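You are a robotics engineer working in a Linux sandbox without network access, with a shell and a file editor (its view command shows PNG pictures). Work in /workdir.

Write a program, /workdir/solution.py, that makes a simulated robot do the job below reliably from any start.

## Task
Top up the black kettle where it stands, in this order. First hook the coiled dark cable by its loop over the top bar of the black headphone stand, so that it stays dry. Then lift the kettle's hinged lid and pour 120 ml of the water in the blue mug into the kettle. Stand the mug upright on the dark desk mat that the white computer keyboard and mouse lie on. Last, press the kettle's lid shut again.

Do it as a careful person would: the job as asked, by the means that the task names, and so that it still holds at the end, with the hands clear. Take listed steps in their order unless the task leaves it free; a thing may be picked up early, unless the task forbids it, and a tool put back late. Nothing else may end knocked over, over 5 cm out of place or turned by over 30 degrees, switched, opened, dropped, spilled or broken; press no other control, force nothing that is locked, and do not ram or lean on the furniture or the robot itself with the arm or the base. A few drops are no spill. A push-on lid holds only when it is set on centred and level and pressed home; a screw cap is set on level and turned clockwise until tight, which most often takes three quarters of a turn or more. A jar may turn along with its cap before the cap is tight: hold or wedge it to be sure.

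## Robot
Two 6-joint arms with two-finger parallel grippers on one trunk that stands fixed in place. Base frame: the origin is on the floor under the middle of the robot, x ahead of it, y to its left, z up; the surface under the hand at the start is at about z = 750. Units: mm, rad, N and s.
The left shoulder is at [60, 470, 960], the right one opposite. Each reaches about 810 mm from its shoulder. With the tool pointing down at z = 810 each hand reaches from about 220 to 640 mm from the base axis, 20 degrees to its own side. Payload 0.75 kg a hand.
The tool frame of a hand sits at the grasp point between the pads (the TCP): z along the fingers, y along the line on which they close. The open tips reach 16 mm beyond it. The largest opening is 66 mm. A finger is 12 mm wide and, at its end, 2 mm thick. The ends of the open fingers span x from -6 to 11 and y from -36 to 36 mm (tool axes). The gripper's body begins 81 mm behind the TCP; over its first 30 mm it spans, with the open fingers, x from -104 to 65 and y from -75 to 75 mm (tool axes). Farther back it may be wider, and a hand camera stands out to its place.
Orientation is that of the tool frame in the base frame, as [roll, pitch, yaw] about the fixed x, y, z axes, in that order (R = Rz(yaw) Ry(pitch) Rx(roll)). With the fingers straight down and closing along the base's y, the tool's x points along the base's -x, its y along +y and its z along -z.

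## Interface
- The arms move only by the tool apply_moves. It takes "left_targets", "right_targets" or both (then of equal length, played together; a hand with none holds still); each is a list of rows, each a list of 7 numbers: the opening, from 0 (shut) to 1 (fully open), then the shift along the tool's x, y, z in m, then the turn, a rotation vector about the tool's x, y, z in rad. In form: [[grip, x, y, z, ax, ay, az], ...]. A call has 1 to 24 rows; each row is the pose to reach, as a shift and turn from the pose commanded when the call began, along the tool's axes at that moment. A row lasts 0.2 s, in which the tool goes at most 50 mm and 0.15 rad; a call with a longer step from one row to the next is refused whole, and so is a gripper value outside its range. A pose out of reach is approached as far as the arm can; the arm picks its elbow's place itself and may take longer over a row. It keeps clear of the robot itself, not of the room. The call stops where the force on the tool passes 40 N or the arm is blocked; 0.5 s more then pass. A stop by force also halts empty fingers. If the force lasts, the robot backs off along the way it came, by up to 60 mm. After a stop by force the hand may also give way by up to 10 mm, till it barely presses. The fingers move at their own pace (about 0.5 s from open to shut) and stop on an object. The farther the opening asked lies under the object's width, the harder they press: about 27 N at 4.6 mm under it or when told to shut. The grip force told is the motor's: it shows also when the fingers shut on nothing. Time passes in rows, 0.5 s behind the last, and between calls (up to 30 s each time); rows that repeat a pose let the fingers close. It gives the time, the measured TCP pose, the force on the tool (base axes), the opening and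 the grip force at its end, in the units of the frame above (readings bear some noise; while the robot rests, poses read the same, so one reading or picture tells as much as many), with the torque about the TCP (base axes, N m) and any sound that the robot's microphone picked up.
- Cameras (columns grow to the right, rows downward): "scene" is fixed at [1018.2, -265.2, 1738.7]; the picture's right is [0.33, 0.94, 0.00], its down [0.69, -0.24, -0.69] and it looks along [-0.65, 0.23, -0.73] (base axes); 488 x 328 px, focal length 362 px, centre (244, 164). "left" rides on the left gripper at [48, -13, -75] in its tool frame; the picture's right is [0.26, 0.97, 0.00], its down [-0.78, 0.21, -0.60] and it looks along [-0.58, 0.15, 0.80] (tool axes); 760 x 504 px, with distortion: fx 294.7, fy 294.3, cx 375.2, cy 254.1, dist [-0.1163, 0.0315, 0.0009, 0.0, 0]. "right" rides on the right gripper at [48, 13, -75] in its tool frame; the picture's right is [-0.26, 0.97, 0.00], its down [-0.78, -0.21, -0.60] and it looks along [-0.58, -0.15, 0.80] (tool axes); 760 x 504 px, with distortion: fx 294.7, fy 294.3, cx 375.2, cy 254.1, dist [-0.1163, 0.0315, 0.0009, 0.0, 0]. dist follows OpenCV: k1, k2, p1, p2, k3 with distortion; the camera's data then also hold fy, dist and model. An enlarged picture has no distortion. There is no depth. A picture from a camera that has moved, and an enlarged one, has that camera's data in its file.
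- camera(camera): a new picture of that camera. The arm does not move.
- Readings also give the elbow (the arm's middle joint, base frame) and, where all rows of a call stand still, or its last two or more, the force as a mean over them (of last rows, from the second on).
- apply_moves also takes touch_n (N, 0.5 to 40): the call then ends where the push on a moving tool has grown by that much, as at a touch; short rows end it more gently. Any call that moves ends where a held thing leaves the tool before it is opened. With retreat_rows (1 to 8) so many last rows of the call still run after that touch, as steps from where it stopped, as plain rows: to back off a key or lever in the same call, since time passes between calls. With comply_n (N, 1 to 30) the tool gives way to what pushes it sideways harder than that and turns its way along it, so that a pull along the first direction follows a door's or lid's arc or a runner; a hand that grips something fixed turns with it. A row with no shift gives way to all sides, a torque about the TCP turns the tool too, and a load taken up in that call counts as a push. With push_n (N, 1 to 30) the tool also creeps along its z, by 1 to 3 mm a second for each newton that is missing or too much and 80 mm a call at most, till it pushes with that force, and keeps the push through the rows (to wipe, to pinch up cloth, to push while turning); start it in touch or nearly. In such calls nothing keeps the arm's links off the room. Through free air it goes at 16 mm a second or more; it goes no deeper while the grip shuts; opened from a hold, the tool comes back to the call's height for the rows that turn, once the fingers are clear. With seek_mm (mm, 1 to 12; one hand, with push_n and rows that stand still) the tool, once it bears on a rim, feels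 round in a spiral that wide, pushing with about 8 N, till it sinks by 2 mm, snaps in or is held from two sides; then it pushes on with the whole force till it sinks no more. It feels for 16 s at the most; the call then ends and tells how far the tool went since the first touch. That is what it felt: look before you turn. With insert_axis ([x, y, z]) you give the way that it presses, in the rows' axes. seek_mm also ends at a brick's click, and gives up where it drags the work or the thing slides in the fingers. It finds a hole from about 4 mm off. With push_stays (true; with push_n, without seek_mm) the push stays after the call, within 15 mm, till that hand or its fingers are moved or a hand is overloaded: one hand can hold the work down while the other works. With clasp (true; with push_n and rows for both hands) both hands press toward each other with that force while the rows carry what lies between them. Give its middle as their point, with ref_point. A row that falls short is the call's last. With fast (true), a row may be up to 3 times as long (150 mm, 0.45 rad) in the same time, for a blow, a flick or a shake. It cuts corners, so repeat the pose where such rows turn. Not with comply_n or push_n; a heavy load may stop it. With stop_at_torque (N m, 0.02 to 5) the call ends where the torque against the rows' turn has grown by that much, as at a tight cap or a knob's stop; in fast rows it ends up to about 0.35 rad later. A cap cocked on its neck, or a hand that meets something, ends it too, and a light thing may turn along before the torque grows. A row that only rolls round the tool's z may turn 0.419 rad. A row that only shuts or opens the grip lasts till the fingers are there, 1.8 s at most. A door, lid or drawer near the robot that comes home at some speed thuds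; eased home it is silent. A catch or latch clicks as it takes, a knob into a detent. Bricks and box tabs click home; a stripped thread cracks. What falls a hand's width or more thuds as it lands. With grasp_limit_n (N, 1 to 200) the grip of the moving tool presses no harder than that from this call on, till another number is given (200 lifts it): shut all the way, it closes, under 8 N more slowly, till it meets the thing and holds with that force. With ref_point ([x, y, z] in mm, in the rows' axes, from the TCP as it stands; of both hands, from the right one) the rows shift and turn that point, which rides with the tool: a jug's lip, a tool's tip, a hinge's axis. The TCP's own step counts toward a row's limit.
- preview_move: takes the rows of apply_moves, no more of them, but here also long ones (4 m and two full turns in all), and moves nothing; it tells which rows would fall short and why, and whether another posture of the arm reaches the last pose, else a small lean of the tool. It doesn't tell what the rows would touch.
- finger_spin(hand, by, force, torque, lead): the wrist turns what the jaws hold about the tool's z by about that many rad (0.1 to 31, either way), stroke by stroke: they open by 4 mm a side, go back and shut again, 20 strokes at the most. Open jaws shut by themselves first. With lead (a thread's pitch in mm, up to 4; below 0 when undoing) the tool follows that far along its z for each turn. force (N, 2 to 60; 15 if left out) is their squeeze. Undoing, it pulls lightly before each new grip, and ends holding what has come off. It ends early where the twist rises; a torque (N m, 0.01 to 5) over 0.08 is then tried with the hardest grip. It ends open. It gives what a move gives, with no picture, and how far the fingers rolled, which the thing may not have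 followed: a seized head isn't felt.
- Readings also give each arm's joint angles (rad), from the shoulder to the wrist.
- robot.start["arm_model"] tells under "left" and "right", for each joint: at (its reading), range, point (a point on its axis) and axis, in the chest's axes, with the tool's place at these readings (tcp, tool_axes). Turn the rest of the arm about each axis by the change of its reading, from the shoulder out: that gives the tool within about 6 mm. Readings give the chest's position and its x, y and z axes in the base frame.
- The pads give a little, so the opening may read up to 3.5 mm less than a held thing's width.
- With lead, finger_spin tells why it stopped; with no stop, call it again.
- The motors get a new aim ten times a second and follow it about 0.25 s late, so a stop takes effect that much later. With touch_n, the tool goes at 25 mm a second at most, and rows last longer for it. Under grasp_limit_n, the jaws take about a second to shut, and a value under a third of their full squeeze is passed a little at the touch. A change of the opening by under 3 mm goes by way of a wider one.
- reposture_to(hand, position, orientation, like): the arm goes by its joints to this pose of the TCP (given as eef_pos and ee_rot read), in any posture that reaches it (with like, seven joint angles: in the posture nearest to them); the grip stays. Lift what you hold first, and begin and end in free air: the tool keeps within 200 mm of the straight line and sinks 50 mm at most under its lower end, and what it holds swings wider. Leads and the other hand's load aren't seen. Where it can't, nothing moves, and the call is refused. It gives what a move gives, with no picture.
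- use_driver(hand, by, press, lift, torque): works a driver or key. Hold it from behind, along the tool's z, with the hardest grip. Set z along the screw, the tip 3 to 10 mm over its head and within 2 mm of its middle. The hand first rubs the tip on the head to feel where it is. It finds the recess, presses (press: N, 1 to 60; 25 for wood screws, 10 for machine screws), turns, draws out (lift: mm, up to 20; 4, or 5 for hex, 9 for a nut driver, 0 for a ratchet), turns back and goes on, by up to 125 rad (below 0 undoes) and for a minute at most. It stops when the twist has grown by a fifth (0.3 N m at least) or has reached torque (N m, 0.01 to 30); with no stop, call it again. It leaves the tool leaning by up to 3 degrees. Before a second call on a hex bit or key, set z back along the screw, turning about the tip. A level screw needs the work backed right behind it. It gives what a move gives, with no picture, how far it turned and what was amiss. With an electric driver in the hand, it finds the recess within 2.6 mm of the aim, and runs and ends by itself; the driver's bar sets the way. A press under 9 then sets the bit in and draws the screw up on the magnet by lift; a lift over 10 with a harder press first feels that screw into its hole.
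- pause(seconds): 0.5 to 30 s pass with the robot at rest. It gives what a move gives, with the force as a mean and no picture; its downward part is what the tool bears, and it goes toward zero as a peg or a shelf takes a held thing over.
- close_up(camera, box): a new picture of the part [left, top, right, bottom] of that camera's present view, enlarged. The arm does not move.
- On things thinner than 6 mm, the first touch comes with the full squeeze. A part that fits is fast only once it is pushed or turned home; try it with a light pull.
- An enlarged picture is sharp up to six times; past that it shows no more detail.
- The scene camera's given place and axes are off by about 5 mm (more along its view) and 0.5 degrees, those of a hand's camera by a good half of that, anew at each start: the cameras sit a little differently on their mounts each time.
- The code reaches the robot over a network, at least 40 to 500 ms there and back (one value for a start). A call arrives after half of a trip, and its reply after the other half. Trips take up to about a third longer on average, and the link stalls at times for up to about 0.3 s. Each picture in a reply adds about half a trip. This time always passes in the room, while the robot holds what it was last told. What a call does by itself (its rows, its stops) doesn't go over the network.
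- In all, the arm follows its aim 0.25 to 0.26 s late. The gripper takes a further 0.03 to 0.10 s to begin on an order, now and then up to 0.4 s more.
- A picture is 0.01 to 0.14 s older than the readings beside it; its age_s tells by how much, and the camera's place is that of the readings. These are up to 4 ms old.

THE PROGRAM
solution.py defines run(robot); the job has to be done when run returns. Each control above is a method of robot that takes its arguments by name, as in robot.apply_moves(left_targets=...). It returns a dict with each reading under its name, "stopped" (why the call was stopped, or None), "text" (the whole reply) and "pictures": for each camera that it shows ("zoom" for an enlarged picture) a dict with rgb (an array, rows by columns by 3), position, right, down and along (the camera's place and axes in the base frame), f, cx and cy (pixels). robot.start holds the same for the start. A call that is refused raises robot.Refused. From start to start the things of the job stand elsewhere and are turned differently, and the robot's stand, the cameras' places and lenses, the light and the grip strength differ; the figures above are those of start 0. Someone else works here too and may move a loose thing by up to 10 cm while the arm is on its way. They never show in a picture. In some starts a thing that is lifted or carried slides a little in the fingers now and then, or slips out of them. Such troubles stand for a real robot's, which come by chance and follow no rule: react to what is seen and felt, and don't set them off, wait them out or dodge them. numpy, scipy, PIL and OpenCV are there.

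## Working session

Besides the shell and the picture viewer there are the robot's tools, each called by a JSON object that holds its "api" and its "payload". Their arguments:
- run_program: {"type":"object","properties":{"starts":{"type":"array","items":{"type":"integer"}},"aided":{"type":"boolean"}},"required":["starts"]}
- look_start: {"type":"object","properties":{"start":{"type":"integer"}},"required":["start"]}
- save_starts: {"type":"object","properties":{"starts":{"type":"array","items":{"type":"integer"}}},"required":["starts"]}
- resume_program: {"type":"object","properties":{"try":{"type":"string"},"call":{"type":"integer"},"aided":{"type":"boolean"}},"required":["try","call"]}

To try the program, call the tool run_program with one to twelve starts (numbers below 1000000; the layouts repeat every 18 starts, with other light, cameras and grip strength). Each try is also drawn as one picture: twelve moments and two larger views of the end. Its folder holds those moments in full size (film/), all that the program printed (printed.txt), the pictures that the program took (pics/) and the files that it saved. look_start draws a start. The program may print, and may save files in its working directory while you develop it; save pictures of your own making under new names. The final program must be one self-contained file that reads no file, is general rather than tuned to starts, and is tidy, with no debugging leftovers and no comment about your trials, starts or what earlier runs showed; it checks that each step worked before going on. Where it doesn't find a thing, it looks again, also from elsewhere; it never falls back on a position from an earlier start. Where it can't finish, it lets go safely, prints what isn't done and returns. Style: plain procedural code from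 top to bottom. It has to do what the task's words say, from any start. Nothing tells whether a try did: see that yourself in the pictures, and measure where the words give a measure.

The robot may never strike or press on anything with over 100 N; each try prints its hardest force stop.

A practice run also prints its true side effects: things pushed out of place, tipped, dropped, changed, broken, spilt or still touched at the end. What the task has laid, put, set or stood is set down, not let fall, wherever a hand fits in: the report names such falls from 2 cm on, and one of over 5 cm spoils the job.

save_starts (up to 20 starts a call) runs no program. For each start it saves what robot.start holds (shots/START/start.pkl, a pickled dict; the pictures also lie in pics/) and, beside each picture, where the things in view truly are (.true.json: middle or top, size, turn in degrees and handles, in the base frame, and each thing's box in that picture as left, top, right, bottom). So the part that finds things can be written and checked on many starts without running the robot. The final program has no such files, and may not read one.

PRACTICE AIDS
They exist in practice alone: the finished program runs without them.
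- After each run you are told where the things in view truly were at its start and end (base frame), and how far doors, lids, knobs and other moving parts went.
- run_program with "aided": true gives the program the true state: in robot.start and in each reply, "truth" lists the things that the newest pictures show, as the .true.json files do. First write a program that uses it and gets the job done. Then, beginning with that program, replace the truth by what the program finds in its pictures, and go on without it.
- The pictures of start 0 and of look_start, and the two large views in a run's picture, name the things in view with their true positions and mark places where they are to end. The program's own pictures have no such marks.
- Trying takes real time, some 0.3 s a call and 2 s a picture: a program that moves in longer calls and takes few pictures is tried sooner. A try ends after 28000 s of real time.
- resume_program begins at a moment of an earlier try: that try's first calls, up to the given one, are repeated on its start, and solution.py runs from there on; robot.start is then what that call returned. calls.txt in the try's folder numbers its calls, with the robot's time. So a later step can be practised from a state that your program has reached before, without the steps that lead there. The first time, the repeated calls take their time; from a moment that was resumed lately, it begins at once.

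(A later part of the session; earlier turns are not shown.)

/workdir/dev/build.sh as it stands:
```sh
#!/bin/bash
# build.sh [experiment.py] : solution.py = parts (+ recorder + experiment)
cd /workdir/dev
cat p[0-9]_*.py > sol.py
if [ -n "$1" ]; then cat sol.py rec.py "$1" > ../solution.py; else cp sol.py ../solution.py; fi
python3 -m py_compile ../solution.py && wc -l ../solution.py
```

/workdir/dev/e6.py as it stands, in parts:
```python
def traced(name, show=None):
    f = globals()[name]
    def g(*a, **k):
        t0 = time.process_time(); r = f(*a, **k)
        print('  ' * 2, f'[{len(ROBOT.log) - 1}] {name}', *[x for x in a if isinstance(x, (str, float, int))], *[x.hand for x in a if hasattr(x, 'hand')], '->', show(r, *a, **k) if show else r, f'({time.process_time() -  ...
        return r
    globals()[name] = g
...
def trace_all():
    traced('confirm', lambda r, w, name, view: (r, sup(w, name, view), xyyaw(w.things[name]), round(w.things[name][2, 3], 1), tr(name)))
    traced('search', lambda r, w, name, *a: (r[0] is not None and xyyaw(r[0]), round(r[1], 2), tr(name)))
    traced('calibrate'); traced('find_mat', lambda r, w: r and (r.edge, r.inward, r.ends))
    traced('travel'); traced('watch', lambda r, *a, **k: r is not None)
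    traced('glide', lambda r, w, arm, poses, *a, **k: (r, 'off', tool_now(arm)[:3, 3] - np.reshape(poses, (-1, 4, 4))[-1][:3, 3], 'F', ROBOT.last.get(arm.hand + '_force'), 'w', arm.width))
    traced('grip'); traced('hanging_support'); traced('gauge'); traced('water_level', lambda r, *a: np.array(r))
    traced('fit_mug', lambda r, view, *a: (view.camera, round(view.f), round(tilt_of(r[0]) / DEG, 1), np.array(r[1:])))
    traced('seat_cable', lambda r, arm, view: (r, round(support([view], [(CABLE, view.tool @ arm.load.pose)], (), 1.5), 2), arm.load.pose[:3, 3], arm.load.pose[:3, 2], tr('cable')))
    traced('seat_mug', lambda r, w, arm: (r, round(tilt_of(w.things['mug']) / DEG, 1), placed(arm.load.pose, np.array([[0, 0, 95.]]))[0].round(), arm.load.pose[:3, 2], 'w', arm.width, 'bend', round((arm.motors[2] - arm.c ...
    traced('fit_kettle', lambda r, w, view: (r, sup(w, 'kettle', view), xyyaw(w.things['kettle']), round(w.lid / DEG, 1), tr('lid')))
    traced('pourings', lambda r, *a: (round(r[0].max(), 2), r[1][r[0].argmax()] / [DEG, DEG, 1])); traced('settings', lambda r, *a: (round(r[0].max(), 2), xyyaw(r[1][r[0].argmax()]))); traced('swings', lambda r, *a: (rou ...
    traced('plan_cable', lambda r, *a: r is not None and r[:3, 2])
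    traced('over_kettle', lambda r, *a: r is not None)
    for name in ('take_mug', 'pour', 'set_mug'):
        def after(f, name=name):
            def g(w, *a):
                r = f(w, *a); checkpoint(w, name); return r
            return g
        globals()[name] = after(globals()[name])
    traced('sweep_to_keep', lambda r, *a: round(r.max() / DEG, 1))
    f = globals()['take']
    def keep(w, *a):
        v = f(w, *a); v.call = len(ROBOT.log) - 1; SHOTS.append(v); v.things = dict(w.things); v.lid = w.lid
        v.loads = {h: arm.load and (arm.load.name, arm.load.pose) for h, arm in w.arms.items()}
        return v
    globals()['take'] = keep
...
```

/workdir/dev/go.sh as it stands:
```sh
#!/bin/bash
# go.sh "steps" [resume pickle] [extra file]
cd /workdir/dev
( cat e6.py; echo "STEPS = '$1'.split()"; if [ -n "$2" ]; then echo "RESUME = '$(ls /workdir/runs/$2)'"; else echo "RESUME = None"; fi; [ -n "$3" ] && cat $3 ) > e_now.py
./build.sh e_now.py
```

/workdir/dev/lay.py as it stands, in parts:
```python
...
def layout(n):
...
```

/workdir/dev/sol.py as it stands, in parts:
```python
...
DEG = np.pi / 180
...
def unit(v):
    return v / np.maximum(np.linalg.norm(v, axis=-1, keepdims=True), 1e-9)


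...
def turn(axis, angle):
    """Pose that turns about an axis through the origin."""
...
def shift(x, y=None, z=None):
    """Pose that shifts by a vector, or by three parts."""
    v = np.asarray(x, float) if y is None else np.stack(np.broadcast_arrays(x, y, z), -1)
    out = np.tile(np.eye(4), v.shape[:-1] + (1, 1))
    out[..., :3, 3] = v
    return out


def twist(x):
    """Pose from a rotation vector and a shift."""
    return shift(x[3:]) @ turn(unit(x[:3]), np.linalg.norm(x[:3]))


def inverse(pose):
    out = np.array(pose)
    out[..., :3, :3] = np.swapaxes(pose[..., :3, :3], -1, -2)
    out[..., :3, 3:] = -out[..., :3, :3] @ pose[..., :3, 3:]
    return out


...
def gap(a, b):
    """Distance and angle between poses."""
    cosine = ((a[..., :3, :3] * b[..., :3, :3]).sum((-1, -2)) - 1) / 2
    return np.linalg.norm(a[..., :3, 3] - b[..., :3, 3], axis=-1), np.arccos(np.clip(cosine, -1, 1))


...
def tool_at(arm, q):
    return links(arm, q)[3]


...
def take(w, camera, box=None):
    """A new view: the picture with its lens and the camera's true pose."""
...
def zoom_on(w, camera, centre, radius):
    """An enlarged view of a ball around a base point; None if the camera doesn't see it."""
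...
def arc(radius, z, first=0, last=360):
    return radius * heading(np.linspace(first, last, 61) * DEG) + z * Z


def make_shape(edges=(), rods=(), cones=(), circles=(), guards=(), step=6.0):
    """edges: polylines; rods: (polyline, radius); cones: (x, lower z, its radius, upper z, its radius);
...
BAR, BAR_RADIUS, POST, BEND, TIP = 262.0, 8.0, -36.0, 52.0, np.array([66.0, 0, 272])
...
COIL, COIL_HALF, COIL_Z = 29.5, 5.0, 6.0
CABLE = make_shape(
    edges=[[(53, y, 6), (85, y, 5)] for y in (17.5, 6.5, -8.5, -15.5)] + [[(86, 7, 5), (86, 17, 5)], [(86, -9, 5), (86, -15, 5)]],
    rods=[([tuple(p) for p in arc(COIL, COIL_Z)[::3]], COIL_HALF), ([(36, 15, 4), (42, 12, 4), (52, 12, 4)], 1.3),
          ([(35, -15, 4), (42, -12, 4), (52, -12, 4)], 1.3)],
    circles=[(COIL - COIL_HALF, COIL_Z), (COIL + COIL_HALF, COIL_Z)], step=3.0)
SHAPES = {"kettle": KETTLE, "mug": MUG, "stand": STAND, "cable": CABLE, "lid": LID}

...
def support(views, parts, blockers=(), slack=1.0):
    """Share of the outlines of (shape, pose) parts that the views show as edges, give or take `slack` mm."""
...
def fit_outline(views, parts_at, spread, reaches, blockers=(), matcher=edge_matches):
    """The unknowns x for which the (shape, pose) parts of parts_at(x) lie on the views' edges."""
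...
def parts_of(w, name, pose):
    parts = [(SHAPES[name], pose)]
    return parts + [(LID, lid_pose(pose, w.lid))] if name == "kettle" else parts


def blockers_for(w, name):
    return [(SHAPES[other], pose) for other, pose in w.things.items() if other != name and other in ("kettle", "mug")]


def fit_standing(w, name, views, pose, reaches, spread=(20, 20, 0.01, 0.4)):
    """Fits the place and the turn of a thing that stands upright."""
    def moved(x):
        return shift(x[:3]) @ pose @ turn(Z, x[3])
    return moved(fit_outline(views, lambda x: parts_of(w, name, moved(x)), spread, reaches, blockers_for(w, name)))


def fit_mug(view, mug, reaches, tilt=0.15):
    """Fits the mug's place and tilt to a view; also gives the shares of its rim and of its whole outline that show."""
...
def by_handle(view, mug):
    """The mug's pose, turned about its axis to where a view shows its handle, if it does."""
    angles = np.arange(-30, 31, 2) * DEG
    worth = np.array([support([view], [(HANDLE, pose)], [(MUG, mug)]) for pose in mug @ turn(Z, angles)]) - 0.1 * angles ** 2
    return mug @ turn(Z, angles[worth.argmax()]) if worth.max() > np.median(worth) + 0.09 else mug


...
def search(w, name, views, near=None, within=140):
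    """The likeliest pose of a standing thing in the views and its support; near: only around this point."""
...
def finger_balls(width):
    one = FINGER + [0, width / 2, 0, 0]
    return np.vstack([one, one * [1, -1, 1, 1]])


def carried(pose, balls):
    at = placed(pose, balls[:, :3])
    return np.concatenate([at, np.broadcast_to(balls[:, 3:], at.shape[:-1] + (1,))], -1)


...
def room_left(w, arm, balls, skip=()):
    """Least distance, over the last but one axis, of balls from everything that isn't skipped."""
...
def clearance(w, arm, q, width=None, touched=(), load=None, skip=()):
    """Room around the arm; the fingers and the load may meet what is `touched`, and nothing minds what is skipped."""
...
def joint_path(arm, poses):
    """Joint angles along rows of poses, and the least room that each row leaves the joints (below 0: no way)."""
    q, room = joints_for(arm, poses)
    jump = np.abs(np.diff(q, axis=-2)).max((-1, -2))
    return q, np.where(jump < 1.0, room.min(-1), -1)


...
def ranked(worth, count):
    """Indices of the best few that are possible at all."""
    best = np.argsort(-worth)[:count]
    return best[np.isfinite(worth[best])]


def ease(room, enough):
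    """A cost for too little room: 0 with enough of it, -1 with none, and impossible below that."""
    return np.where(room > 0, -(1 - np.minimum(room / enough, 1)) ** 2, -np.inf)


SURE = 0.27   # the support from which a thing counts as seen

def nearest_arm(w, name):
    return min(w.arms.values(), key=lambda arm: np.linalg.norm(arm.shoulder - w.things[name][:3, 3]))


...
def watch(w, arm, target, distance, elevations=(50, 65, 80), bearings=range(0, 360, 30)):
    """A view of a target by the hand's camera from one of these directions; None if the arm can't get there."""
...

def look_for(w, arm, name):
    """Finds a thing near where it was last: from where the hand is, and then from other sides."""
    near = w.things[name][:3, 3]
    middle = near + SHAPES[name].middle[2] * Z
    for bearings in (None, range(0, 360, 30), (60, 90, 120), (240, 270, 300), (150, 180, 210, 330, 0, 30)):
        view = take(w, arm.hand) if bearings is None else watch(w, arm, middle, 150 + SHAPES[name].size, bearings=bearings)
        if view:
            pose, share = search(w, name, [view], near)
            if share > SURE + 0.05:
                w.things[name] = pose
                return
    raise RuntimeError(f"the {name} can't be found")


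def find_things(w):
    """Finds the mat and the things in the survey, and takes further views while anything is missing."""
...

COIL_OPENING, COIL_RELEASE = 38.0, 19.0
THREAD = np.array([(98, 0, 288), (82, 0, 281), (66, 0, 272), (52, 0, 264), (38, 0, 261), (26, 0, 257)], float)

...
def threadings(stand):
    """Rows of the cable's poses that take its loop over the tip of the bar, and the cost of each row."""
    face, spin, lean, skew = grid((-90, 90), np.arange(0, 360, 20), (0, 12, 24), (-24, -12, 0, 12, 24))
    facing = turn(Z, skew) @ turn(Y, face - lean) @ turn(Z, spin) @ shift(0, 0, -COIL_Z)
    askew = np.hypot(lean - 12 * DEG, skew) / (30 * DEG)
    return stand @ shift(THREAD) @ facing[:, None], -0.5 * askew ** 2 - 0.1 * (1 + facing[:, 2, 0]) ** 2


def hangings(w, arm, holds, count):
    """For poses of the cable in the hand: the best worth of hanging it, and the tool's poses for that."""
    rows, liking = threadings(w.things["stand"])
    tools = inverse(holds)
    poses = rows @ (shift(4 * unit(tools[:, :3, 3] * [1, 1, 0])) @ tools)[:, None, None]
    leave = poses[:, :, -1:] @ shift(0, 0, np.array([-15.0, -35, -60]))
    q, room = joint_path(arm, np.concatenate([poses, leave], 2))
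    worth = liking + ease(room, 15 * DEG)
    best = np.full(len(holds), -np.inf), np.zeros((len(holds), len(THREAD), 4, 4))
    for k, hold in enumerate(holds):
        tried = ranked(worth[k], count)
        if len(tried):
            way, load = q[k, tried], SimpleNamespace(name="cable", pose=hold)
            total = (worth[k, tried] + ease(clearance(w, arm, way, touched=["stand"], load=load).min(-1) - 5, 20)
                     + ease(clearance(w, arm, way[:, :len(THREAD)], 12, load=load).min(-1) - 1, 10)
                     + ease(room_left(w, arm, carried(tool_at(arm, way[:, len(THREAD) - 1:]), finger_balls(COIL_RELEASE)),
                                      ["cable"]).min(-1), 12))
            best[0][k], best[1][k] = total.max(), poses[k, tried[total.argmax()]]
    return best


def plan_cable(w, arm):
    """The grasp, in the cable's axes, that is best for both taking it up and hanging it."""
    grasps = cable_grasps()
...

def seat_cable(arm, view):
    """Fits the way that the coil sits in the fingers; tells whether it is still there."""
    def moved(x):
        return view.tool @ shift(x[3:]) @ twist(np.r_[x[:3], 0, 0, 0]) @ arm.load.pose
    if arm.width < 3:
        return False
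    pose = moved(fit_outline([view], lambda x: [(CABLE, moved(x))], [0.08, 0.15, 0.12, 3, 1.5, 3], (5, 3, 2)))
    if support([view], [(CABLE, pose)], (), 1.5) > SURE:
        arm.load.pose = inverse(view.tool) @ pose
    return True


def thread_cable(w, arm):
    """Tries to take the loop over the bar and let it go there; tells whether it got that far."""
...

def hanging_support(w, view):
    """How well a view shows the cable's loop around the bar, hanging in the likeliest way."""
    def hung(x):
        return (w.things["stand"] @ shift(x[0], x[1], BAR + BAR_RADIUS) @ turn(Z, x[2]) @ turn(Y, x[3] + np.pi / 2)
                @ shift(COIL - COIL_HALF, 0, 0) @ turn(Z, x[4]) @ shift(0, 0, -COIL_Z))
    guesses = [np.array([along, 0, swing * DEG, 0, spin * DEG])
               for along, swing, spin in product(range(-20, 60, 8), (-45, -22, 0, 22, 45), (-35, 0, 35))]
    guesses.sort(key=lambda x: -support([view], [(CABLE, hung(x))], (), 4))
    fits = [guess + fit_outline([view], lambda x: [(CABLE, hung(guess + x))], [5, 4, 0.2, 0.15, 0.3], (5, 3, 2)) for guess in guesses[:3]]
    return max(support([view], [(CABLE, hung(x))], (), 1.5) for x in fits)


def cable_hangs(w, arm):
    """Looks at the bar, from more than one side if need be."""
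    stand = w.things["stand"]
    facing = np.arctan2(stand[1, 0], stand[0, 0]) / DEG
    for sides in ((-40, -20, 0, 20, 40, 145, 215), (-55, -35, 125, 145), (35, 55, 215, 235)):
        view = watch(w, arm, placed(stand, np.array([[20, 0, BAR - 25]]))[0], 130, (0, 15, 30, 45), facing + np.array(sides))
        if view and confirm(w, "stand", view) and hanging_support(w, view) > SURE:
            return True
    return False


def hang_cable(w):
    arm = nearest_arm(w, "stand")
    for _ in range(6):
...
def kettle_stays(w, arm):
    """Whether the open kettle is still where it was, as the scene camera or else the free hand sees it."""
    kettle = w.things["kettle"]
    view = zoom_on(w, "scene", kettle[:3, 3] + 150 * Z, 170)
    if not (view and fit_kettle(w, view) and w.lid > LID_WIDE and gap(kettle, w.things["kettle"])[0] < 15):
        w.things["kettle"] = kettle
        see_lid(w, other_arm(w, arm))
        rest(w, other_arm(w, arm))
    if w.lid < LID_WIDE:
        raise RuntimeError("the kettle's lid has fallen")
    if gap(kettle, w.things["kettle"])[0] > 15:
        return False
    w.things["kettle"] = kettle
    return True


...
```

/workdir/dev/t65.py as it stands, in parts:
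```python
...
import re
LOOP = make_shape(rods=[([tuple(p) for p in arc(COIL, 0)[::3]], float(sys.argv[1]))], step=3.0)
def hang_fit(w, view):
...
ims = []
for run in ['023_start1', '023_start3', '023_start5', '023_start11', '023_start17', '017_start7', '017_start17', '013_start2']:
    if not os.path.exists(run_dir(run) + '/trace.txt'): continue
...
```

View /workdir/pics/m.png

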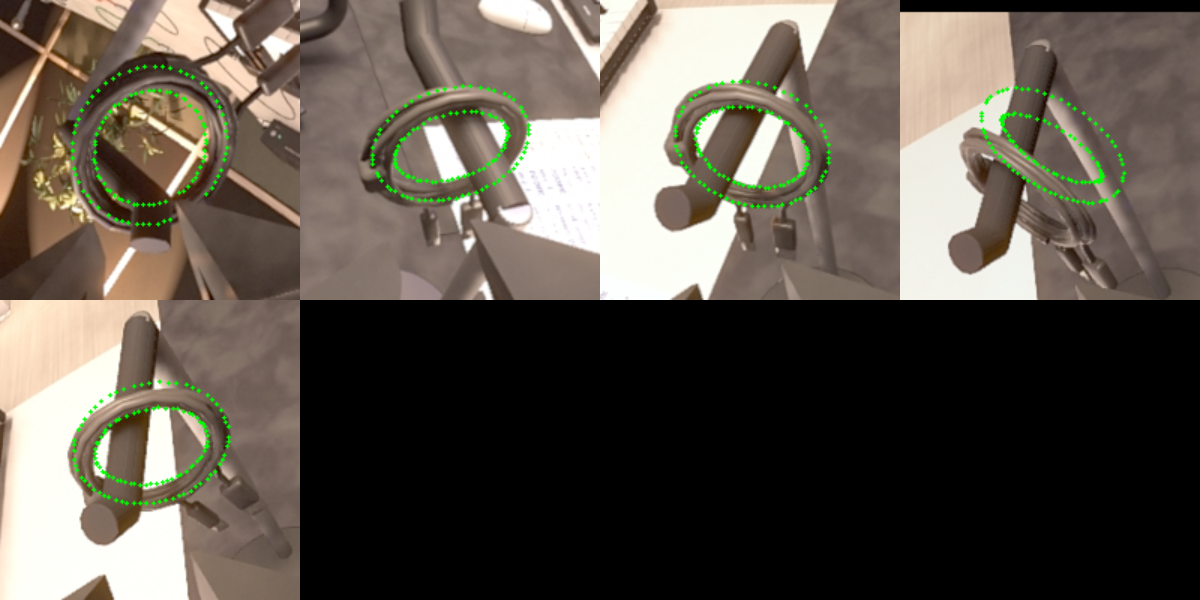

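```bash
cd /workdir/dev; sed -i 's/arc(COIL, 0)/arc(float(sys.argv[2]), 0)/' t65.py; for a in "4.5 28.5" "4 28.5" "5 28.5" "4.5 27.5"; do echo $a; python3 t65.py $a | sed -E 's/023_start//; s/\[[^]]*\] \[/[/'; done
```

```text
4.5 28.5
1 0.49 [0.23 0.34 0.25 0.26 0.32 0.27 0.3  0.25] 0.6
3 0.48 [0.25 0.25 0.32 0.33 0.29 0.19 0.18 0.38] 0.5
5 0.45 [0.2  0.18 0.19 0.28 0.31 0.18 0.17 0.33] 0.5
11 0.28 [0.21 0.22 0.19 0.25 0.21 0.14 0.18 0.21] 0.5
17 0.5 [0.21 0.21 0.19 0.24 0.31 0.15 0.2  0.39] 0.5
4 28.5
1 0.48 [0.23 0.34 0.27 0.27 0.31 0.25 0.3  0.27] 0.6
3 0.48 [0.23 0.26 0.32 0.33 0.28 0.19 0.2  0.38] 0.5
5 0.47 [0.21 0.18 0.21 0.28 0.31 0.16 0.18 0.35] 0.3
11 0.29 [0.21 0.2  0.19 0.26 0.22 0.15 0.18 0.23] 0.5
17 0.53 [0.21 0.19 0.21 0.24 0.28 0.14 0.2  0.4 ] 0.3
5 28.5
1 0.48 [0.25 0.34 0.25 0.28 0.32 0.26 0.31 0.25] 0.4
3 0.48 [0.26 0.25 0.3  0.33 0.29 0.21 0.18 0.38] 0.3
5 0.44 [0.2  0.17 0.2  0.25 0.3  0.19 0.19 0.34] 0.3
11 0.28 [0.2  0.21 0.19 0.26 0.22 0.13 0.18 0.21] 0.3
17 0.48 [0.2  0.19 0.2  0.24 0.33 0.15 0.21 0.38] 0.4
4.5 27.5
1 0.47 [0.22 0.33 0.23 0.27 0.3  0.26 0.28 0.24] 0.4
3 0.48 [0.26 0.27 0.31 0.34 0.31 0.19 0.19 0.37] 0.4
5 0.45 [0.21 0.18 0.19 0.28 0.31 0.18 0.19 0.34] 0.4
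11 0.29 [0.2  0.2  0.19 0.25 0.24 0.13 0.17 0.21] 0.4
17 0.5 [0.2  0.19 0.2  0.25 0.32 0.17 0.2  0.37] 0.3
```

```bash
cd /workdir/dev; cat > ed.py <<'EOF'
def sub(f, a, b):
    s = open(f).read(); assert s.count(a) == 1, (f, a, s.count(a)); open(f, 'w').write(s.replace(a, b))
def func(f, name, new):
    import re
    s = open(f).read()
    m = re.search(rf'^def {name}\(.*?(?=^\S|\Z)', s[s.index(f'\ndef {name}(') + 1:].replace('def ', 'def ', 1), re.S | re.M)
    start = s.index(f'\ndef {name}(') + 1
    nxt = re.search(r'\n\n\n(?=\S)|\Z', s[start:])
    open(f, 'w').write(s[:start] + new.strip('\n') + (s[start + nxt.start():] or '\n'))
EOF
python3 - <<'EOF'
from ed import *
sub('p5_look.py', 'SURE = 0.27 ', 'SURE = 0.45 ')
func('p5_look.py', 'confirm', '''
def refit(w, name, view):
    """A thing's pose as a view shows it about where it was; None if it doesn't."""
    pose = fit_standing(w, name, [view], w.things[name], (7, 4, 2.5, 1.5), (8, 8, 2, 0.1))
    if name != "mug":
        return pose if support([view], parts_of(w, name, pose), blockers_for(w, name), 1.5) > SURE else None
    mug, rim, _ = fit_mug(view, pose, (5, 3, 1.5), 0.002)
    return by_handle(view, shift(mug[:3, 3] - pose[:3, 3]) @ pose) if rim > 0.3 else None


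def from_afar(w, name, beyond=0):
    """The scene camera's enlarged view of a thing's last place, if it has one."""
    return zoom_on(w, "scene", (w.things[name] @ shift(SHAPES[name].middle))[:3, 3], SHAPES[name].size + beyond)


def confirm(w, name, view):
    """Whether a thing is still about where it was: the hand's view fits it anew, or else the scene camera vouches for it."""
    pose = refit(w, name, view)
    if pose is not None:
        w.things[name] = pose
        return True
    afar = from_afar(w, name)
    pose = refit(w, name, afar) if afar else None
    return pose is not None and np.all(np.less(gap(pose, w.things[name]), (8, 12 * DEG)))
''')
func('p5_look.py', 'look_for', '''
def look_for(w, arm, name):
    """Finds a thing near where it was last, with the scene camera and the hand's, which goes round till it sees it."""
    near, found = w.things[name][:3, 3], False
    for bearings in (None, range(0, 360, 30), (60, 90, 120), (240, 270, 300), (150, 180, 210, 330, 0, 30)):
        middle = w.things[name][:3, 3] + SHAPES[name].middle[2] * Z
        view = take(w, arm.hand) if bearings is None else watch(w, arm, middle, 150 + SHAPES[name].size, bearings=bearings)
        pose, share = search(w, name, [seen for seen in (view, from_afar(w, name, 90)) if seen], near)
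        if share > SURE:
            w.things[name], found = pose, True
            if view and support([view], parts_of(w, name, pose), blockers_for(w, name), 1.5) > SURE:
                return
    if not found:
        raise RuntimeError(f"the {name} can't be found")
''')
sub('p3_things.py', 'SHAPES = {', 'LOOP = make_shape(rods=[(arc(COIL - 1, 0)[::3], COIL_HALF - 1)], step=3.0)\nSHAPES = {')
func('p6_cable.py', 'hanging_support', '''
def hanging_support(w, view):
    """How well a view shows the cable's loop around the bar, hanging in the likeliest way that isn't edge on."""
    def hung(x):
        return (w.things["stand"] @ shift(x[0], 0, BAR) @ turn(Z, x[1]) @ turn(X, x[2])
                @ shift(0, 0, x[4] + BAR_RADIUS + COIL_HALF - COIL) @ turn(Y, x[3] + np.pi / 2))
    guesses = [np.array([along, swing * DEG, rock * DEG, 0, 0])
               for along, swing, rock in product(range(-22, 60, 6), range(-36, 37, 18), range(-40, 41, 20))]
    guesses = [x for x in guesses if abs(unit(view.pose[:3, 3] - hung(x)[:3, 3]) @ hung(x)[:3, 2]) > 0.45]
    guesses.sort(key=lambda x: -support([view], [(LOOP, hung(x))], (), 3))
    fits = [guess + fit_outline([view], lambda x: [(LOOP, hung(guess + x))], [5, 0.2, 0.2, 0.15, 2], (4, 3, 2))
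            for guess in guesses[:5]]
    return max([support([view], [(LOOP, hung(x))], (), 1.5) for x in fits], default=0.0)
''')
func('p6_cable.py', 'cable_hangs', '''
def cable_hangs(w, arm):
    """Looks at the bar, from more than one side if need be."""
    for sides in ((-25, -12, 0, 12, 25), (-45, -30, 135, 150), (30, 45, 210, 225), (0, 165, 180, 195)):
        stand = w.things["stand"]
        bearings = np.arctan2(stand[1, 0], stand[0, 0]) / DEG + np.array(sides)
        view = watch(w, arm, (stand @ shift(20, 0, BAR - 25))[:3, 3], 130, (0, 15, 30, 45), bearings)
        if view and not confirm(w, "stand", view):
            look_for(w, arm, "stand")
        if view and hanging_support(w, view) > 0.37:
            return True
    return False
''')
func('p6_cable.py', 'seat_cable', '''
def seat_cable(arm, view):
    """Fits the way that the coil sits in the fingers; tells whether it is still there."""
    def moved(x):
        return view.tool @ shift(x[3:]) @ twist(np.r_[x[:3], 0, 0, 0]) @ arm.load.pose
    if arm.width < 3:
        return False
    view = SimpleNamespace(**{**vars(view), "screen": view.screen[:0]})
    pose = moved(fit_outline([view], lambda x: [(CABLE, moved(x))], [0.08, 0.15, 0.12, 3, 1.5, 3], (5, 3, 2)))
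    if support([view], [(CABLE, pose)], (), 1.5) > 0.27:
        arm.load.pose = inverse(view.tool) @ pose
    return True
''')
sub('p6_cable.py', 'COIL_OPENING, COIL_RELEASE = 38.0, 19.0', 'COIL_OPENING, COIL_RELEASE = 38.0, 22.0')
sub('p6_cable.py', '(38, 0, 261), (26, 0, 257)], float)', '(38, 0, 261), (26, 0, 257),\n                   (24, 0, 251)], float)')
func('p6_cable.py', 'hangings', '''
def hangings(w, arm, holds, count):
    """For poses of the cable in the hand: the best worth of hanging it, and the tool's poses for that.
    A coil that is held at its top would stay on the finger."""
    rows, liking = threadings(w.things["stand"])
    tools = inverse(holds)
    poses = rows @ (shift(4 * unit(tools[:, :3, 3] * [1, 1, 0])) @ tools)[:, None, None]
    leave = poses[:, :, -1:] @ shift(0, 0, np.array([-15.0, -35, -60]))
    q, room = joint_path(arm, np.concatenate([poses, leave], 2))
    on_top = np.maximum(poses[:, :, -1, 2, 3] - rows[:, -1, 2, 3], 0) / COIL
    worth = liking + ease(room, 15 * DEG) - on_top ** 2
    best = np.full(len(holds), -np.inf), np.zeros((len(holds), len(THREAD), 4, 4))
    for k, hold in enumerate(holds):
        tried = ranked(worth[k], count)
        if len(tried):
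            way, load = q[k, tried], SimpleNamespace(name="cable", pose=hold)
            opened = carried(tool_at(arm, way[:, len(THREAD) - 1:]), finger_balls(COIL_RELEASE))
            total = (worth[k, tried] + ease(clearance(w, arm, way, touched=["stand"], load=load).min(-1) - 5, 20)
                     + ease(clearance(w, arm, way[:, :len(THREAD) - 1], 12, load=load).min(-1) - 1, 10)
                     + ease(room_left(w, arm, opened, ["cable"]).min(-1), 12))
            best[0][k], best[1][k] = total.max(), poses[k, tried[total.argmax()]]
    return best
''')
sub('p8_mug.py', '''    view = zoom_on(w, "scene", kettle[:3, 3] + 150 * Z, 170)
''', '''    view = from_afar(w, "kettle", 10)
''')
EOF
./build.sh; cat lay.py; python3 -c "
from sol import *
for n,s in SHAPES.items(): print(n, s.middle.round(), round(s.size))"
```

```text
1875 ../solution.py
from u import *
BASE_MAT = load('017_start0', 'open_lid.pkl').mat
def layout(n):
    start = pickle.load(open(f'/workdir/shots/{n}/start.pkl', 'rb'))
    tr = {}
    for f in glob.glob(f'/workdir/shots/{n}/pics/*.true.json'):
        for t in json.load(open(f))['things']: tr[t['name'] + (' top' if 'top' in t else '')] = t
    w = make_world(SimpleNamespace(start=start))
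    w.things = truth_of(tr)
    if 'desk mat' in tr:
        c = tr['desk mat']['centre']
        m = BASE_MAT; d = np.array([c[0] - 716, c[1] - 305, 0])
        edge = m.edge + d; along = edge @ np.cross(Z, m.inward)
        w.mat = SimpleNamespace(edge=m.edge + d * X, inward=m.inward, ends=(m.ends[0] + d[1], m.ends[1]), clutter=ndimage.shift(m.clutter, d[:2] / CELL, order=0, mode='nearest'))
    p = start['pictures']['scene']; w.eye = np.array(p['position'])
    for arm in w.arms.values():
        arm.motors = rest_joints(arm); arm.read = tool_at(arm, arm.motors)
    w.truth = tr
    return w
if __name__ == '__main__':
    for n in range(18):
        w = layout(n)
        print(n, {k: xyyaw(p).round().astype(int).tolist() for k, p in w.things.items()}, w.mat and (w.mat.edge[0].round(), w.mat.ends), w.eye)
kettle [26. -8. 99.] 166
mug [16. -0. 48.] 97
stand [ -0.   0. 139.] 172
cable [28.  0.  5.] 85
lid [  9.   0. 210.] 90
```

```bash
cd /workdir/dev; sed -i 's/from_afar(w, "kettle", 10)/from_afar(w, "kettle", 40)/' p8_mug.py; ./build.sh; cat > t66.py <<'EOF'
from lay import *
for n in map(int, sys.argv[1:]):
    w = layout(n); arm = nearest_arm(w, 'stand'); t = time.time()
    g = plan_cable(w, arm); hold = inverse(g)
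    worth, poses = hangings(w, arm, hold[None], 400); P = inverse(w.things['stand']) @ poses[0]
    q, room = joint_path(arm, poses[0]); load = SimpleNamespace(name='cable', pose=hold)
    T = P[-1]; C = T @ hold
    opened = room_left(w, arm, carried(poses[0, -1], finger_balls(COIL_RELEASE)), ['cable'])
    print(n, arm.hand, 'worth', worth.round(2), 'tcp-coil', (T[:3, 3] - C[:3, 3]).round(), 'toolz', T[:3, 2].round(1), 'room', round(room / DEG), 'clear', clearance(w, arm, q[:-1], 12, load=load).min().round(1), 'open', opened.round(1), 'arm', clearance(w, arm, q, touched=['stand'], load=load).min().round(), round(time.time() - t), flush=True)
EOF
(python3 t66.py 0 1 2 3 4 5 6 7 8 > /tmp/a.txt &  python3 t66.py 9 10 11 12 13 14 15 16 17 > /tmp/b.txt; wait); cat /tmp/a.txt /tmp/b.txt
```

```text
1875 ../solution.py
0 right worth [-0.29] tcp-coil [ 12.  30. -14.] toolz [-0.8 -0.5 -0.3] room 30 clear 7.6 open 11.1 arm 32.0 10
1 right worth [-0.29] tcp-coil [12. 33. -0.] toolz [-0.5 -0.3 -0.8] room 42 clear 8.7 open 8.4 arm 36.0 9
2 right worth [-0.23] tcp-coil [-10.  32. -10.] toolz [ 0.8 -0.5 -0.4] room 45 clear 7.4 open 11.0 arm 24.0 10
3 right worth [-0.21] tcp-coil [14. 31. -8.] toolz [-0.5 -0.5 -0.7] room 39 clear 7.9 open 9.9 arm 39.0 9
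4 right worth [-0.31] tcp-coil [ 13.  25. -20.] toolz [-0.9 -0.3 -0.1] room 16 clear 7.2 open 11.1 arm 31.0 4
5 right worth [-0.21] tcp-coil [14. 31. -8.] toolz [-0.5 -0.5 -0.7] room 24 clear 7.9 open 9.9 arm 39.0 8
6 right worth [-0.29] tcp-coil [ 18.  -3. -29.] toolz [-1.   0.2 -0. ] room 22 clear 6.6 open 10.8 arm 30.0 6
7 right worth [-0.19] tcp-coil [ 13. -32.  -4.] toolz [-0.9  0.1  0.4] room 20 clear 8.3 open 9.7 arm 44.0 9
8 right worth [-0.39] tcp-coil [ -9. -30. -15.] toolz [ 0.7  0.6 -0.4] room 20 clear 6.8 open 14.0 arm 24.0 8
9 right worth [-0.28] tcp-coil [ 13. -31. -12.] toolz [-0.8  0.4 -0.4] room 22 clear 7.8 open 10.5 arm 31.0 8
10 right worth [-0.31] tcp-coil [ 12. -30. -13.] toolz [-1.   0.1  0.2] room 28 clear 7.7 open 9.4 arm 36.0 5
11 right worth [-0.24] tcp-coil [-10.  31. -13.] toolz [ 0.8 -0.5 -0.4] room 19 clear 7.0 open 12.5 arm 24.0 7
12 right worth [-0.36] tcp-coil [ 14.  18. -27.] toolz [-0.7 -0.7 -0.1] room 18 clear 6.8 open 13.8 arm 42.0 6
13 right worth [-0.22] tcp-coil [ 15.  30. -10.] toolz [-0.5 -0.5 -0.7] room 16 clear 7.7 open 10.3 arm 40.0 9
14 right worth [-0.27] tcp-coil [ 19.  -8. -29.] toolz [-0.8 -0.5  0.2] room 22 clear 6.7 open 13.1 arm 42.0 7
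15 right worth [-0.36] tcp-coil [ 19.  -6. -29.] toolz [-0.9  0.4 -0. ] room 15 clear 6.6 open 10.6 arm 34.0 1
16 right worth [-0.35] tcp-coil [ 19.  16. -25.] toolz [-0.9  0.3  0.3] room 17 clear 7.0 open 10.3 arm 42.0 5
17 right worth [-0.26] tcp-coil [ -9.  30. -15.] toolz [ 0.7 -0.6 -0.4] room 15 clear 6.8 open 14.0 arm 24.0 9
```

```bash
cd /workdir/dev; python3 - <<'EOF'
from ed import *
sub('e6.py', "    traced('calibrate');", "    traced('refit', lambda r, w, name, view: (view.camera, r is not None, r is not None and np.round([support([view], parts_of(w, name, r), blockers_for(w, name), 1.5), *gap(r, w.things[name])], 2)))\n    traced('calibrate');")
EOF
./go.sh "survey find_things hang_cable open_lid top_up mug_to_mat shut_lid"
```

```text
1980 ../solution.py
```

{"api": "run_program", "payload": {"starts": [0,6,8,9,10,12,13,14], "aided": true}}

```text
start 0: the program ran to its end; ended at 564 s after 241 calls; force stops 0; side effects: none; picture: runs/024_start0/film.png
truly, at the start (base frame, mm): coiled cable middle [379.0, -242.0, 757.0], turned -179.0 degrees; headphone stand top [398.0, -406.0, 1020.0], turned -55.0 degrees; kettle lid middle [433.0, -68.0, 949.0], turned to -0.0 degrees (shut 0.0, open 82.0); mug middle [370.0, 230.0, 797.0], turned -116.0 degrees; kettle middle [426.0, -41.0, 848.0], turned 104.0 degrees; desk mat middle [716.0, 305.0, 751.0], turned -91.0 degrees; headphone stand middle [405.0, -401.0, 890.0], turned -55.0 degrees
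truly, at the end (base frame, mm): coiled cable middle [383.0, -412.0, 976.0], turned 140.0 degrees; headphone stand top [398.0, -406.0, 1020.0], turned -55.0 degrees; kettle lid middle [432.0, -68.0, 949.0], turned to -0.0 degrees (shut 0.0, open 82.0); mug middle [657.0, 519.0, 800.0], turned 80.0 degrees; kettle middle [426.0, -41.0, 848.0], turned 104.0 degrees; desk mat middle [716.0, 305.0, 751.0], turned -91.0 degrees; headphone stand middle [405.0, -401.0, 890.0], turned -55.0 degrees
truly, parts that move: kettle lid turns from 0 (shut) to 82 (open) degrees: -0 at the start, -0 to 81.9 on the way, -0 at the end; kettle switch turns from 0 (shut) to 14 (open) degrees: -0 at the start, -0 to -0 on the way, 0 at the end; number pad comma key slides from 0 (shut) to 2 (open) mm: -0 at the start, -0 to -0 on the way, -0 at the end; number pad point key slides from 0 (shut) to 2 (open) mm: -0 at the start, -0 to -0 on the way, -0 at the end; mouse button slides from 0 (shut) to 1 (open) mm: -0 at the start, -0 to -0 on the way, -0 at the end; arrow left key slides from 0 (shut) to 2 (open) mm: -0 at the start, -0 to -0 on the way, -0 at the end; arrow down key slides from 0 (shut) to 2 (open) mm: -0 at the start, -0 to -0 on the way, -0 at the end; right ctrl key slides from 0 (shut) to 2 (open) mm: -0 at the start, -0 to -0 on the way, -0 at the end
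poured 118 ml

start 6: the program ran to its end; ended at 451 s after 187 calls; force stops 0; side effects: none; picture: runs/024_start6/film.png
truly, at the start (base frame, mm): coiled cable middle [291.0, -177.0, 757.0], turned -141.0 degrees; headphone stand top [423.0, -202.0, 1021.0], turned -90.0 degrees; kettle lid middle [372.0, 9.0, 949.0], turned to -0.0 degrees (shut 0.0, open 82.0); mug middle [343.0, 403.0, 797.0], turned 94.0 degrees; kettle middle [344.0, 4.0, 848.0], turned -169.0 degrees; desk mat middle [666.0, 405.0, 751.0], turned -91.0 degrees; kettle switch middle [302.0, 94.0, 772.0], turned to -0.0 degrees (shut 0.0, open 14.0); headphone stand middle [435.0, -201.0, 891.0], turned -90.0 degrees
truly, at the end (base frame, mm): coiled cable middle [422.0, -205.0, 978.0], turned -91.0 degrees; headphone stand top [423.0, -202.0, 1021.0], turned -90.0 degrees; kettle lid middle [372.0, 8.0, 949.0], turned to -0.0 degrees (shut 0.0, open 82.0); mug middle [588.0, 469.0, 800.0], turned -131.0 degrees; kettle middle [344.0, 3.0, 848.0], turned -169.0 degrees; desk mat middle [666.0, 405.0, 751.0], turned -91.0 degrees
truly, parts that move: kettle lid turns from 0 (shut) to 82 (open) degrees: -0 at the start, -0 to 81.8 on the way, -0 at the end; kettle switch turns from 0 (shut) to 14 (open) degrees: -0 at the start, -0 to -0 on the way, 0 at the end; right ctrl key slides from 0 (shut) to 2 (open) mm: -0 at the start, -0 to -0 on the way, -0 at the end; arrow right key slides from 0 (shut) to 2 (open) mm: -0 at the start, -0 to -0 on the way, -0 at the end; menu key slides from 0 (shut) to 2 (open) mm: -0 at the start, -0 to -0 on the way, -0 at the end; number pad zero key slides from 0 (shut) to 2 (open) mm: -0 at the start, -0 to -0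 on the way, -0 at the end; right alt key slides from 0 (shut) to 2 (open) mm: -0 at the start, -0 to -0 on the way, -0 at the end; arrow left key slides from 0 (shut) to 2 (open) mm: -0 at the start, -0 to -0 on the way, -0 at the end
poured 121 ml

start 8: the program ran to its end; ended at 364 s after 160 calls; force stops 0; side effects: none; picture: runs/024_start8/film.png
truly, at the start (base frame, mm): coiled cable middle [295.0, -203.0, 757.0], turned 74.0 degrees; headphone stand top [373.0, -392.0, 1020.0], turned 34.0 degrees; kettle lid middle [471.0, -43.0, 949.0], turned to -0.0 degrees (shut 0.0, open 82.0); mug middle [426.0, 149.0, 797.0], turned -131.0 degrees; kettle middle [470.0, -71.0, 848.0], turned -90.0 degrees; desk mat middle [716.0, 305.0, 751.0], turned -91.0 degrees; headphone stand middle [368.0, -385.0, 890.0], turned 34.0 degrees; kettle switch middle [373.0, -95.0, 772.0], turned to -0.0 degrees (shut 0.0, open 14.0)
truly, at the end (base frame, mm): coiled cable middle [379.0, -415.0, 981.0], turned -115.0 degrees; headphone stand top [373.0, -392.0, 1020.0], turned 34.0 degrees; kettle lid middle [470.0, -44.0, 949.0], turned to -0.0 degrees (shut 0.0, open 82.0); mug middle [615.0, 459.0, 800.0], turned -159.0 degrees; kettle middle [470.0, -72.0, 848.0], turned -90.0 degrees; desk mat middle [716.0, 305.0, 751.0], turned -91.0 degrees; headphone stand middle [368.0, -385.0, 890.0], turned 34.0 degrees
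truly, parts that move: kettle lid turns from 0 (shut) to 82 (open) degrees: -0 at the start, -0 to 82 on the way, -0 at the end; kettle switch turns from 0 (shut) to 14 (open) degrees: -0 at the start, -0 to -0 on the way, 0 at the end; number pad comma key slides from 0 (shut) to 2 (open) mm: -0 at the start, -0 to -0 on the way, -0 at the end; mouse wheel turns from 0 (shut) to 360 (open) degrees: 0 at the start, 0 to 0 on the way, 0 at the end; number pad point key slides from 0 (shut) to 2 (open) mm: -0 at the start, -0 to -0 on the way, -0 at the end; mouse button slides from 0 (shut) to 1 (open) mm: -0 at the start, -0 to -0 on the way, -0 at the end; number pad ok key slides from 0 (shut) to 2 (open) mm: -0 at the start, -0 to -0 on the way, -0 at the end; number pad three key slides from 0 (shut) to 2 (open) mm: -0 at the start, -0 to -0 on the way, -0 at the end
poured 123 ml

start 9: the program ran to its end; ended at 417 s after 183 calls; force stops 0; side effects: none; picture: runs/024_start9/film.png
truly, at the start (base frame, mm): coiled cable middle [246.0, -202.0, 757.0], turned 165.0 degrees; headphone stand top [393.0, -263.0, 1020.0], turned -89.0 degrees; kettle lid middle [371.0, 38.0, 949.0], turned to -0.0 degrees (shut 0.0, open 82.0); mug middle [353.0, 355.0, 797.0], turned 29.0 degrees; kettle middle [376.0, 10.0, 848.0], turned -79.0 degrees; desk mat middle [666.0, 355.0, 751.0], turned -91.0 degrees; kettle switch middle [286.0, -32.0, 772.0], turned to -0.0 degrees (shut 0.0, open 14.0); headphone stand middle [402.0, -263.0, 890.0], turned -89.0 degrees
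truly, at the end (base frame, mm): coiled cable middle [384.0, -260.0, 977.0], turned 92.0 degrees; headphone stand top [393.0, -263.0, 1020.0], turned -89.0 degrees; kettle lid middle [371.0, 38.0, 949.0], turned to -0.0 degrees (shut 0.0, open 82.0); mug middle [587.0, 519.0, 800.0], turned -141.0 degrees; kettle middle [376.0, 10.0, 848.0], turned -79.0 degrees; desk mat middle [666.0, 355.0, 751.0], turned -91.0 degrees; headphone stand middle [402.0, -263.0, 890.0], turned -89.0 degrees
truly, parts that move: kettle lid turns from 0 (shut) to 82 (open) degrees: -0 at the start, -0 to 81.8 on the way, -0 at the end; kettle switch turns from 0 (shut) to 14 (open) degrees: -0 at the start, -0 to -0 on the way, 0 at the end; menu key slides from 0 (shut) to 2 (open) mm: -0 at the start, -0 to -0 on the way, -0 at the end; right ctrl key slides from 0 (shut) to 2 (open) mm: -0 at the start, -0 to -0 on the way, -0 at the end; right alt key slides from 0 (shut) to 2 (open) mm: -0 at the start, -0 to -0 on the way, -0 at the end; arrow left key slides from 0 (shut) to 2 (open) mm: -0 at the start, -0 to -0 on the way, -0 at the end; arrow down key slides from 0 (shut) to 2 (open) mm: -0 at the start, -0 to -0 on the way, -0 at the end; arrow right key slides from 0 (shut) to 2 (open) mm: -0 at the start, -0 to -0 on the way, -0 at the end
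poured 121 ml

start 10: the program ran to its end; ended at 382 s after 157 calls; force stops 0; side effects: none; picture: runs/024_start10/film.png
truly, at the start (base frame, mm): coiled cable middle [248.0, -232.0, 757.0], turned -54.0 degrees; headphone stand top [423.0, -302.0, 1021.0], turned -90.0 degrees; kettle lid middle [349.0, -30.0, 949.0], turned to -0.0 degrees (shut 0.0, open 82.0); mug middle [302.0, 188.0, 797.0], turned 143.0 degrees; kettle middle [323.0, -20.0, 848.0], turned 159.0 degrees; desk mat middle [666.0, 305.0, 751.0], turned -91.0 degrees; headphone stand middle [435.0, -301.0, 891.0], turned -90.0 degrees; kettle switch middle [335.0, 79.0, 772.0], turned to -0.0 degrees (shut 0.0, open 14.0)
truly, at the end (base frame, mm): coiled cable middle [420.0, -295.0, 980.0], turned 69.0 degrees; headphone stand top [423.0, -302.0, 1021.0], turned -90.0 degrees; kettle lid middle [348.0, -30.0, 949.0], turned to -0.0 degrees (shut 0.0, open 82.0); mug middle [610.0, 485.0, 800.0], turned -60.0 degrees; kettle middle [322.0, -20.0, 848.0], turned 159.0 degrees; desk mat middle [666.0, 305.0, 751.0], turned -91.0 degrees; headphone stand middle [435.0, -301.0, 891.0], turned -90.0 degrees
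truly, parts that move: kettle lid turns from 0 (shut) to 82 (open) degrees: -0 at the start, -0 to 81.8 on the way, -0 at the end; kettle switch turns from 0 (shut) to 14 (open) degrees: -0 at the start, -0 to -0 on the way, 0 at the end; right alt key slides from 0 (shut) to 2 (open) mm: -0 at the start, -0 to -0 on the way, -0 at the end; menu key slides from 0 (shut) to 2 (open) mm: -0 at the start, -0 to -0 on the way, -0 at the end; space key slides from 0 (shut) to 2 (open) mm: -0 at the start, -0 to -0 on the way, -0 at the end; right ctrl key slides from 0 (shut) to 2 (open) mm: -0 at the start, -0 to -0 on the way, -0 at the end; number pad comma key slides from 0 (shut) to 2 (open) mm: -0 at the start, -0 to -0 on the way, -0 at the end; number pad point key slides from 0 (shut) to 2 (open) mm: -0 at the start, -0 to -0 on the way, -0 at the end
poured 121 ml

start 12: the program ran to its end; ended at 464 s after 168 calls; force stops 0; side effects: none; picture: runs/024_start12/film.png
truly, at the start (base frame, mm): coiled cable middle [256.0, -280.0, 757.0], turned -4.0 degrees; headphone stand top [415.0, -457.0, 1020.0], turned 156.0 degrees; kettle lid middle [309.0, -57.0, 949.0], turned to -0.0 degrees (shut 0.0, open 82.0); mug middle [406.0, 187.0, 797.0], turned -160.0 degrees; kettle middle [329.0, -38.0, 848.0], turned 45.0 degrees; desk mat middle [666.0, 255.0, 751.0], turned -91.0 degrees; kettle switch middle [415.0, -88.0, 772.0], turned to -0.0 degrees (shut 0.0, open 14.0); headphone stand middle [411.0, -465.0, 890.0], turned 156.0 degrees
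truly, at the end (base frame, mm): coiled cable middle [410.0, -448.0, 983.0], turned 158.0 degrees; headphone stand top [415.0, -457.0, 1020.0], turned 156.0 degrees; kettle lid middle [309.0, -56.0, 949.0], turned to -0.0 degrees (shut 0.0, open 82.0); mug middle [589.0, 584.0, 800.0], turned 154.0 degrees; kettle middle [329.0, -37.0, 848.0], turned 46.0 degrees; desk mat middle [666.0, 255.0, 751.0], turned -91.0 degrees
truly, parts that move: kettle lid turns from 0 (shut) to 82 (open) degrees: -0 at the start, -0 to 82 on the way, -0 at the end; kettle switch turns from 0 (shut) to 14 (open) degrees: -0 at the start, -0 to -0 on the way, 0 at the end; space key slides from 0 (shut) to 2 (open) mm: -0 at the start, -0 to -0 on the way, -0 at the end; number pad comma key slides from 0 (shut) to 2 (open) mm: -0 at the start, -0 to -0 on the way, -0 at the end; number pad point key slides from 0 (shut) to 2 (open) mm: -0 at the start, -0 to -0 on the way, -0 at the end; number pad zero key slides from 0 (shut) to 2 (open) mm: -0 at the start, -0 to -0 on the way, -0 at the end; number pad ok key slides from 0 (shut) to 2 (open) mm: -0 at the start, -0 to -0 on the way, -0 at the end; arrow right key slides from 0 (shut) to 2 (open) mm: -0 at the start, -0 to -0 on the way, -0 at the end
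poured 119 ml

start 13: the program ran to its end; ended at 405 s after 162 calls; force stops 0; side effects: none; picture: runs/024_start13/film.png
truly, at the start (base frame, mm): coiled cable middle [304.0, -213.0, 757.0], turned 97.0 degrees; headphone stand top [462.0, -352.0, 1020.0], turned -90.0 degrees; kettle lid middle [355.0, 8.0, 949.0], turned to -0.0 degrees (shut 0.0, open 82.0); mug middle [308.0, 275.0, 797.0], turned 9.0 degrees; kettle middle [382.0, -2.0, 848.0], turned -20.0 degrees; desk mat middle [716.0, 355.0, 751.0], turned -91.0 degrees; kettle switch middle [372.0, -101.0, 772.0], turned to -0.0 degrees (shut 0.0, open 14.0); headphone stand middle [471.0, -352.0, 890.0], turned -90.0 degrees
truly, at the end (base frame, mm): coiled cable middle [454.0, -348.0, 977.0], turned 82.0 degrees; headphone stand top [462.0, -352.0, 1020.0], turned -90.0 degrees; kettle lid middle [356.0, 8.0, 949.0], turned to -0.0 degrees (shut 0.0, open 82.0); mug middle [610.0, 434.0, 800.0], turned -178.0 degrees; kettle middle [382.0, -2.0, 848.0], turned -19.0 degrees; desk mat middle [716.0, 355.0, 751.0], turned -91.0 degrees
truly, parts that move: kettle lid turns from 0 (shut) to 82 (open) degrees: -0 at the start, -0 to 82 on the way, -0 at the end; kettle switch turns from 0 (shut) to 14 (open) degrees: -0 at the start, -0 to -0 on the way, 0 at the end; right ctrl key slides from 0 (shut) to 2 (open) mm: -0 at the start, -0 to -0 on the way, -0 at the end; arrow left key slides from 0 (shut) to 2 (open) mm: -0 at the start, -0 to -0 on the way, -0 at the end; menu key slides from 0 (shut) to 2 (open) mm: -0 at the start, -0 to -0 on the way, -0 at the end; arrow down key slides from 0 (shut) to 2 (open) mm: -0 at the start, -0 to -0 on the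 way, -0 at the end; arrow right key slides from 0 (shut) to 2 (open) mm: -0 at the start, -0 to -0 on the way, -0 at the end; right alt key slides from 0 (shut) to 2 (open) mm: -0 at the start, -0 to -0 on the way, -0 at the end
poured 121 ml

start 14: the program ran to its end; ended at 447 s after 185 calls; force stops 0; side effects: none; picture: runs/024_start14/film.png
truly, at the start (base frame, mm): coiled cable middle [259.0, -167.0, 757.0], turned -48.0 degrees; headphone stand top [404.0, -349.0, 1020.0], turned -137.0 degrees; kettle lid middle [390.0, 35.0, 949.0], turned to -0.0 degrees (shut 0.0, open 82.0); mug middle [336.0, 344.0, 797.0], turned 31.0 degrees; kettle middle [362.0, 32.0, 848.0], turned -172.0 degrees; desk mat middle [666.0, 355.0, 751.0], turned -91.0 degrees; kettle switch middle [325.0, 124.0, 772.0], turned to -0.0 degrees (shut 0.0, open 14.0)
truly, at the end (base frame, mm): coiled cable middle [396.0, -344.0, 977.0], turned -139.0 degrees; headphone stand top [404.0, -349.0, 1020.0], turned -137.0 degrees; kettle lid middle [389.0, 36.0, 949.0], turned to -0.0 degrees (shut 0.0, open 82.0); mug middle [584.0, 523.0, 800.0], turned -173.0 degrees; kettle middle [361.0, 33.0, 848.0], turned -173.0 degrees; desk mat middle [666.0, 355.0, 751.0], turned -91.0 degrees; headphone stand middle [410.0, -355.0, 890.0], turned -137.0 degrees
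truly, parts that move: kettle lid turns from 0 (shut) to 82 (open) degrees: -0 at the start, -0 to 81.8 on the way, -0 at the end; kettle switch turns from 0 (shut) to 14 (open) degrees: -0 at the start, -0 to -0 on the way, 0 at the end; menu key slides from 0 (shut) to 2 (open) mm: -0 at the start, -0 to -0 on the way, -0 at the end; right ctrl key slides from 0 (shut) to 2 (open) mm: -0 at the start, -0 to -0 on the way, -0 at the end; right alt key slides from 0 (shut) to 2 (open) mm: -0 at the start, -0 to -0 on the way, -0 at the end; arrow left key slides from 0 (shut) to 2 (open) mm: -0 at the start, -0 to -0 on the way, -0 at the end; arrow down key slides from 0 (shut) to 2 (open) mm: -0 at the start, -0 to -0 on the way, -0 at the end; space key slides from 0 (shut) to 2 (open) mm: -0 at the start, -0 to -0 on the way, -0 at the end
poured 121 ml
```

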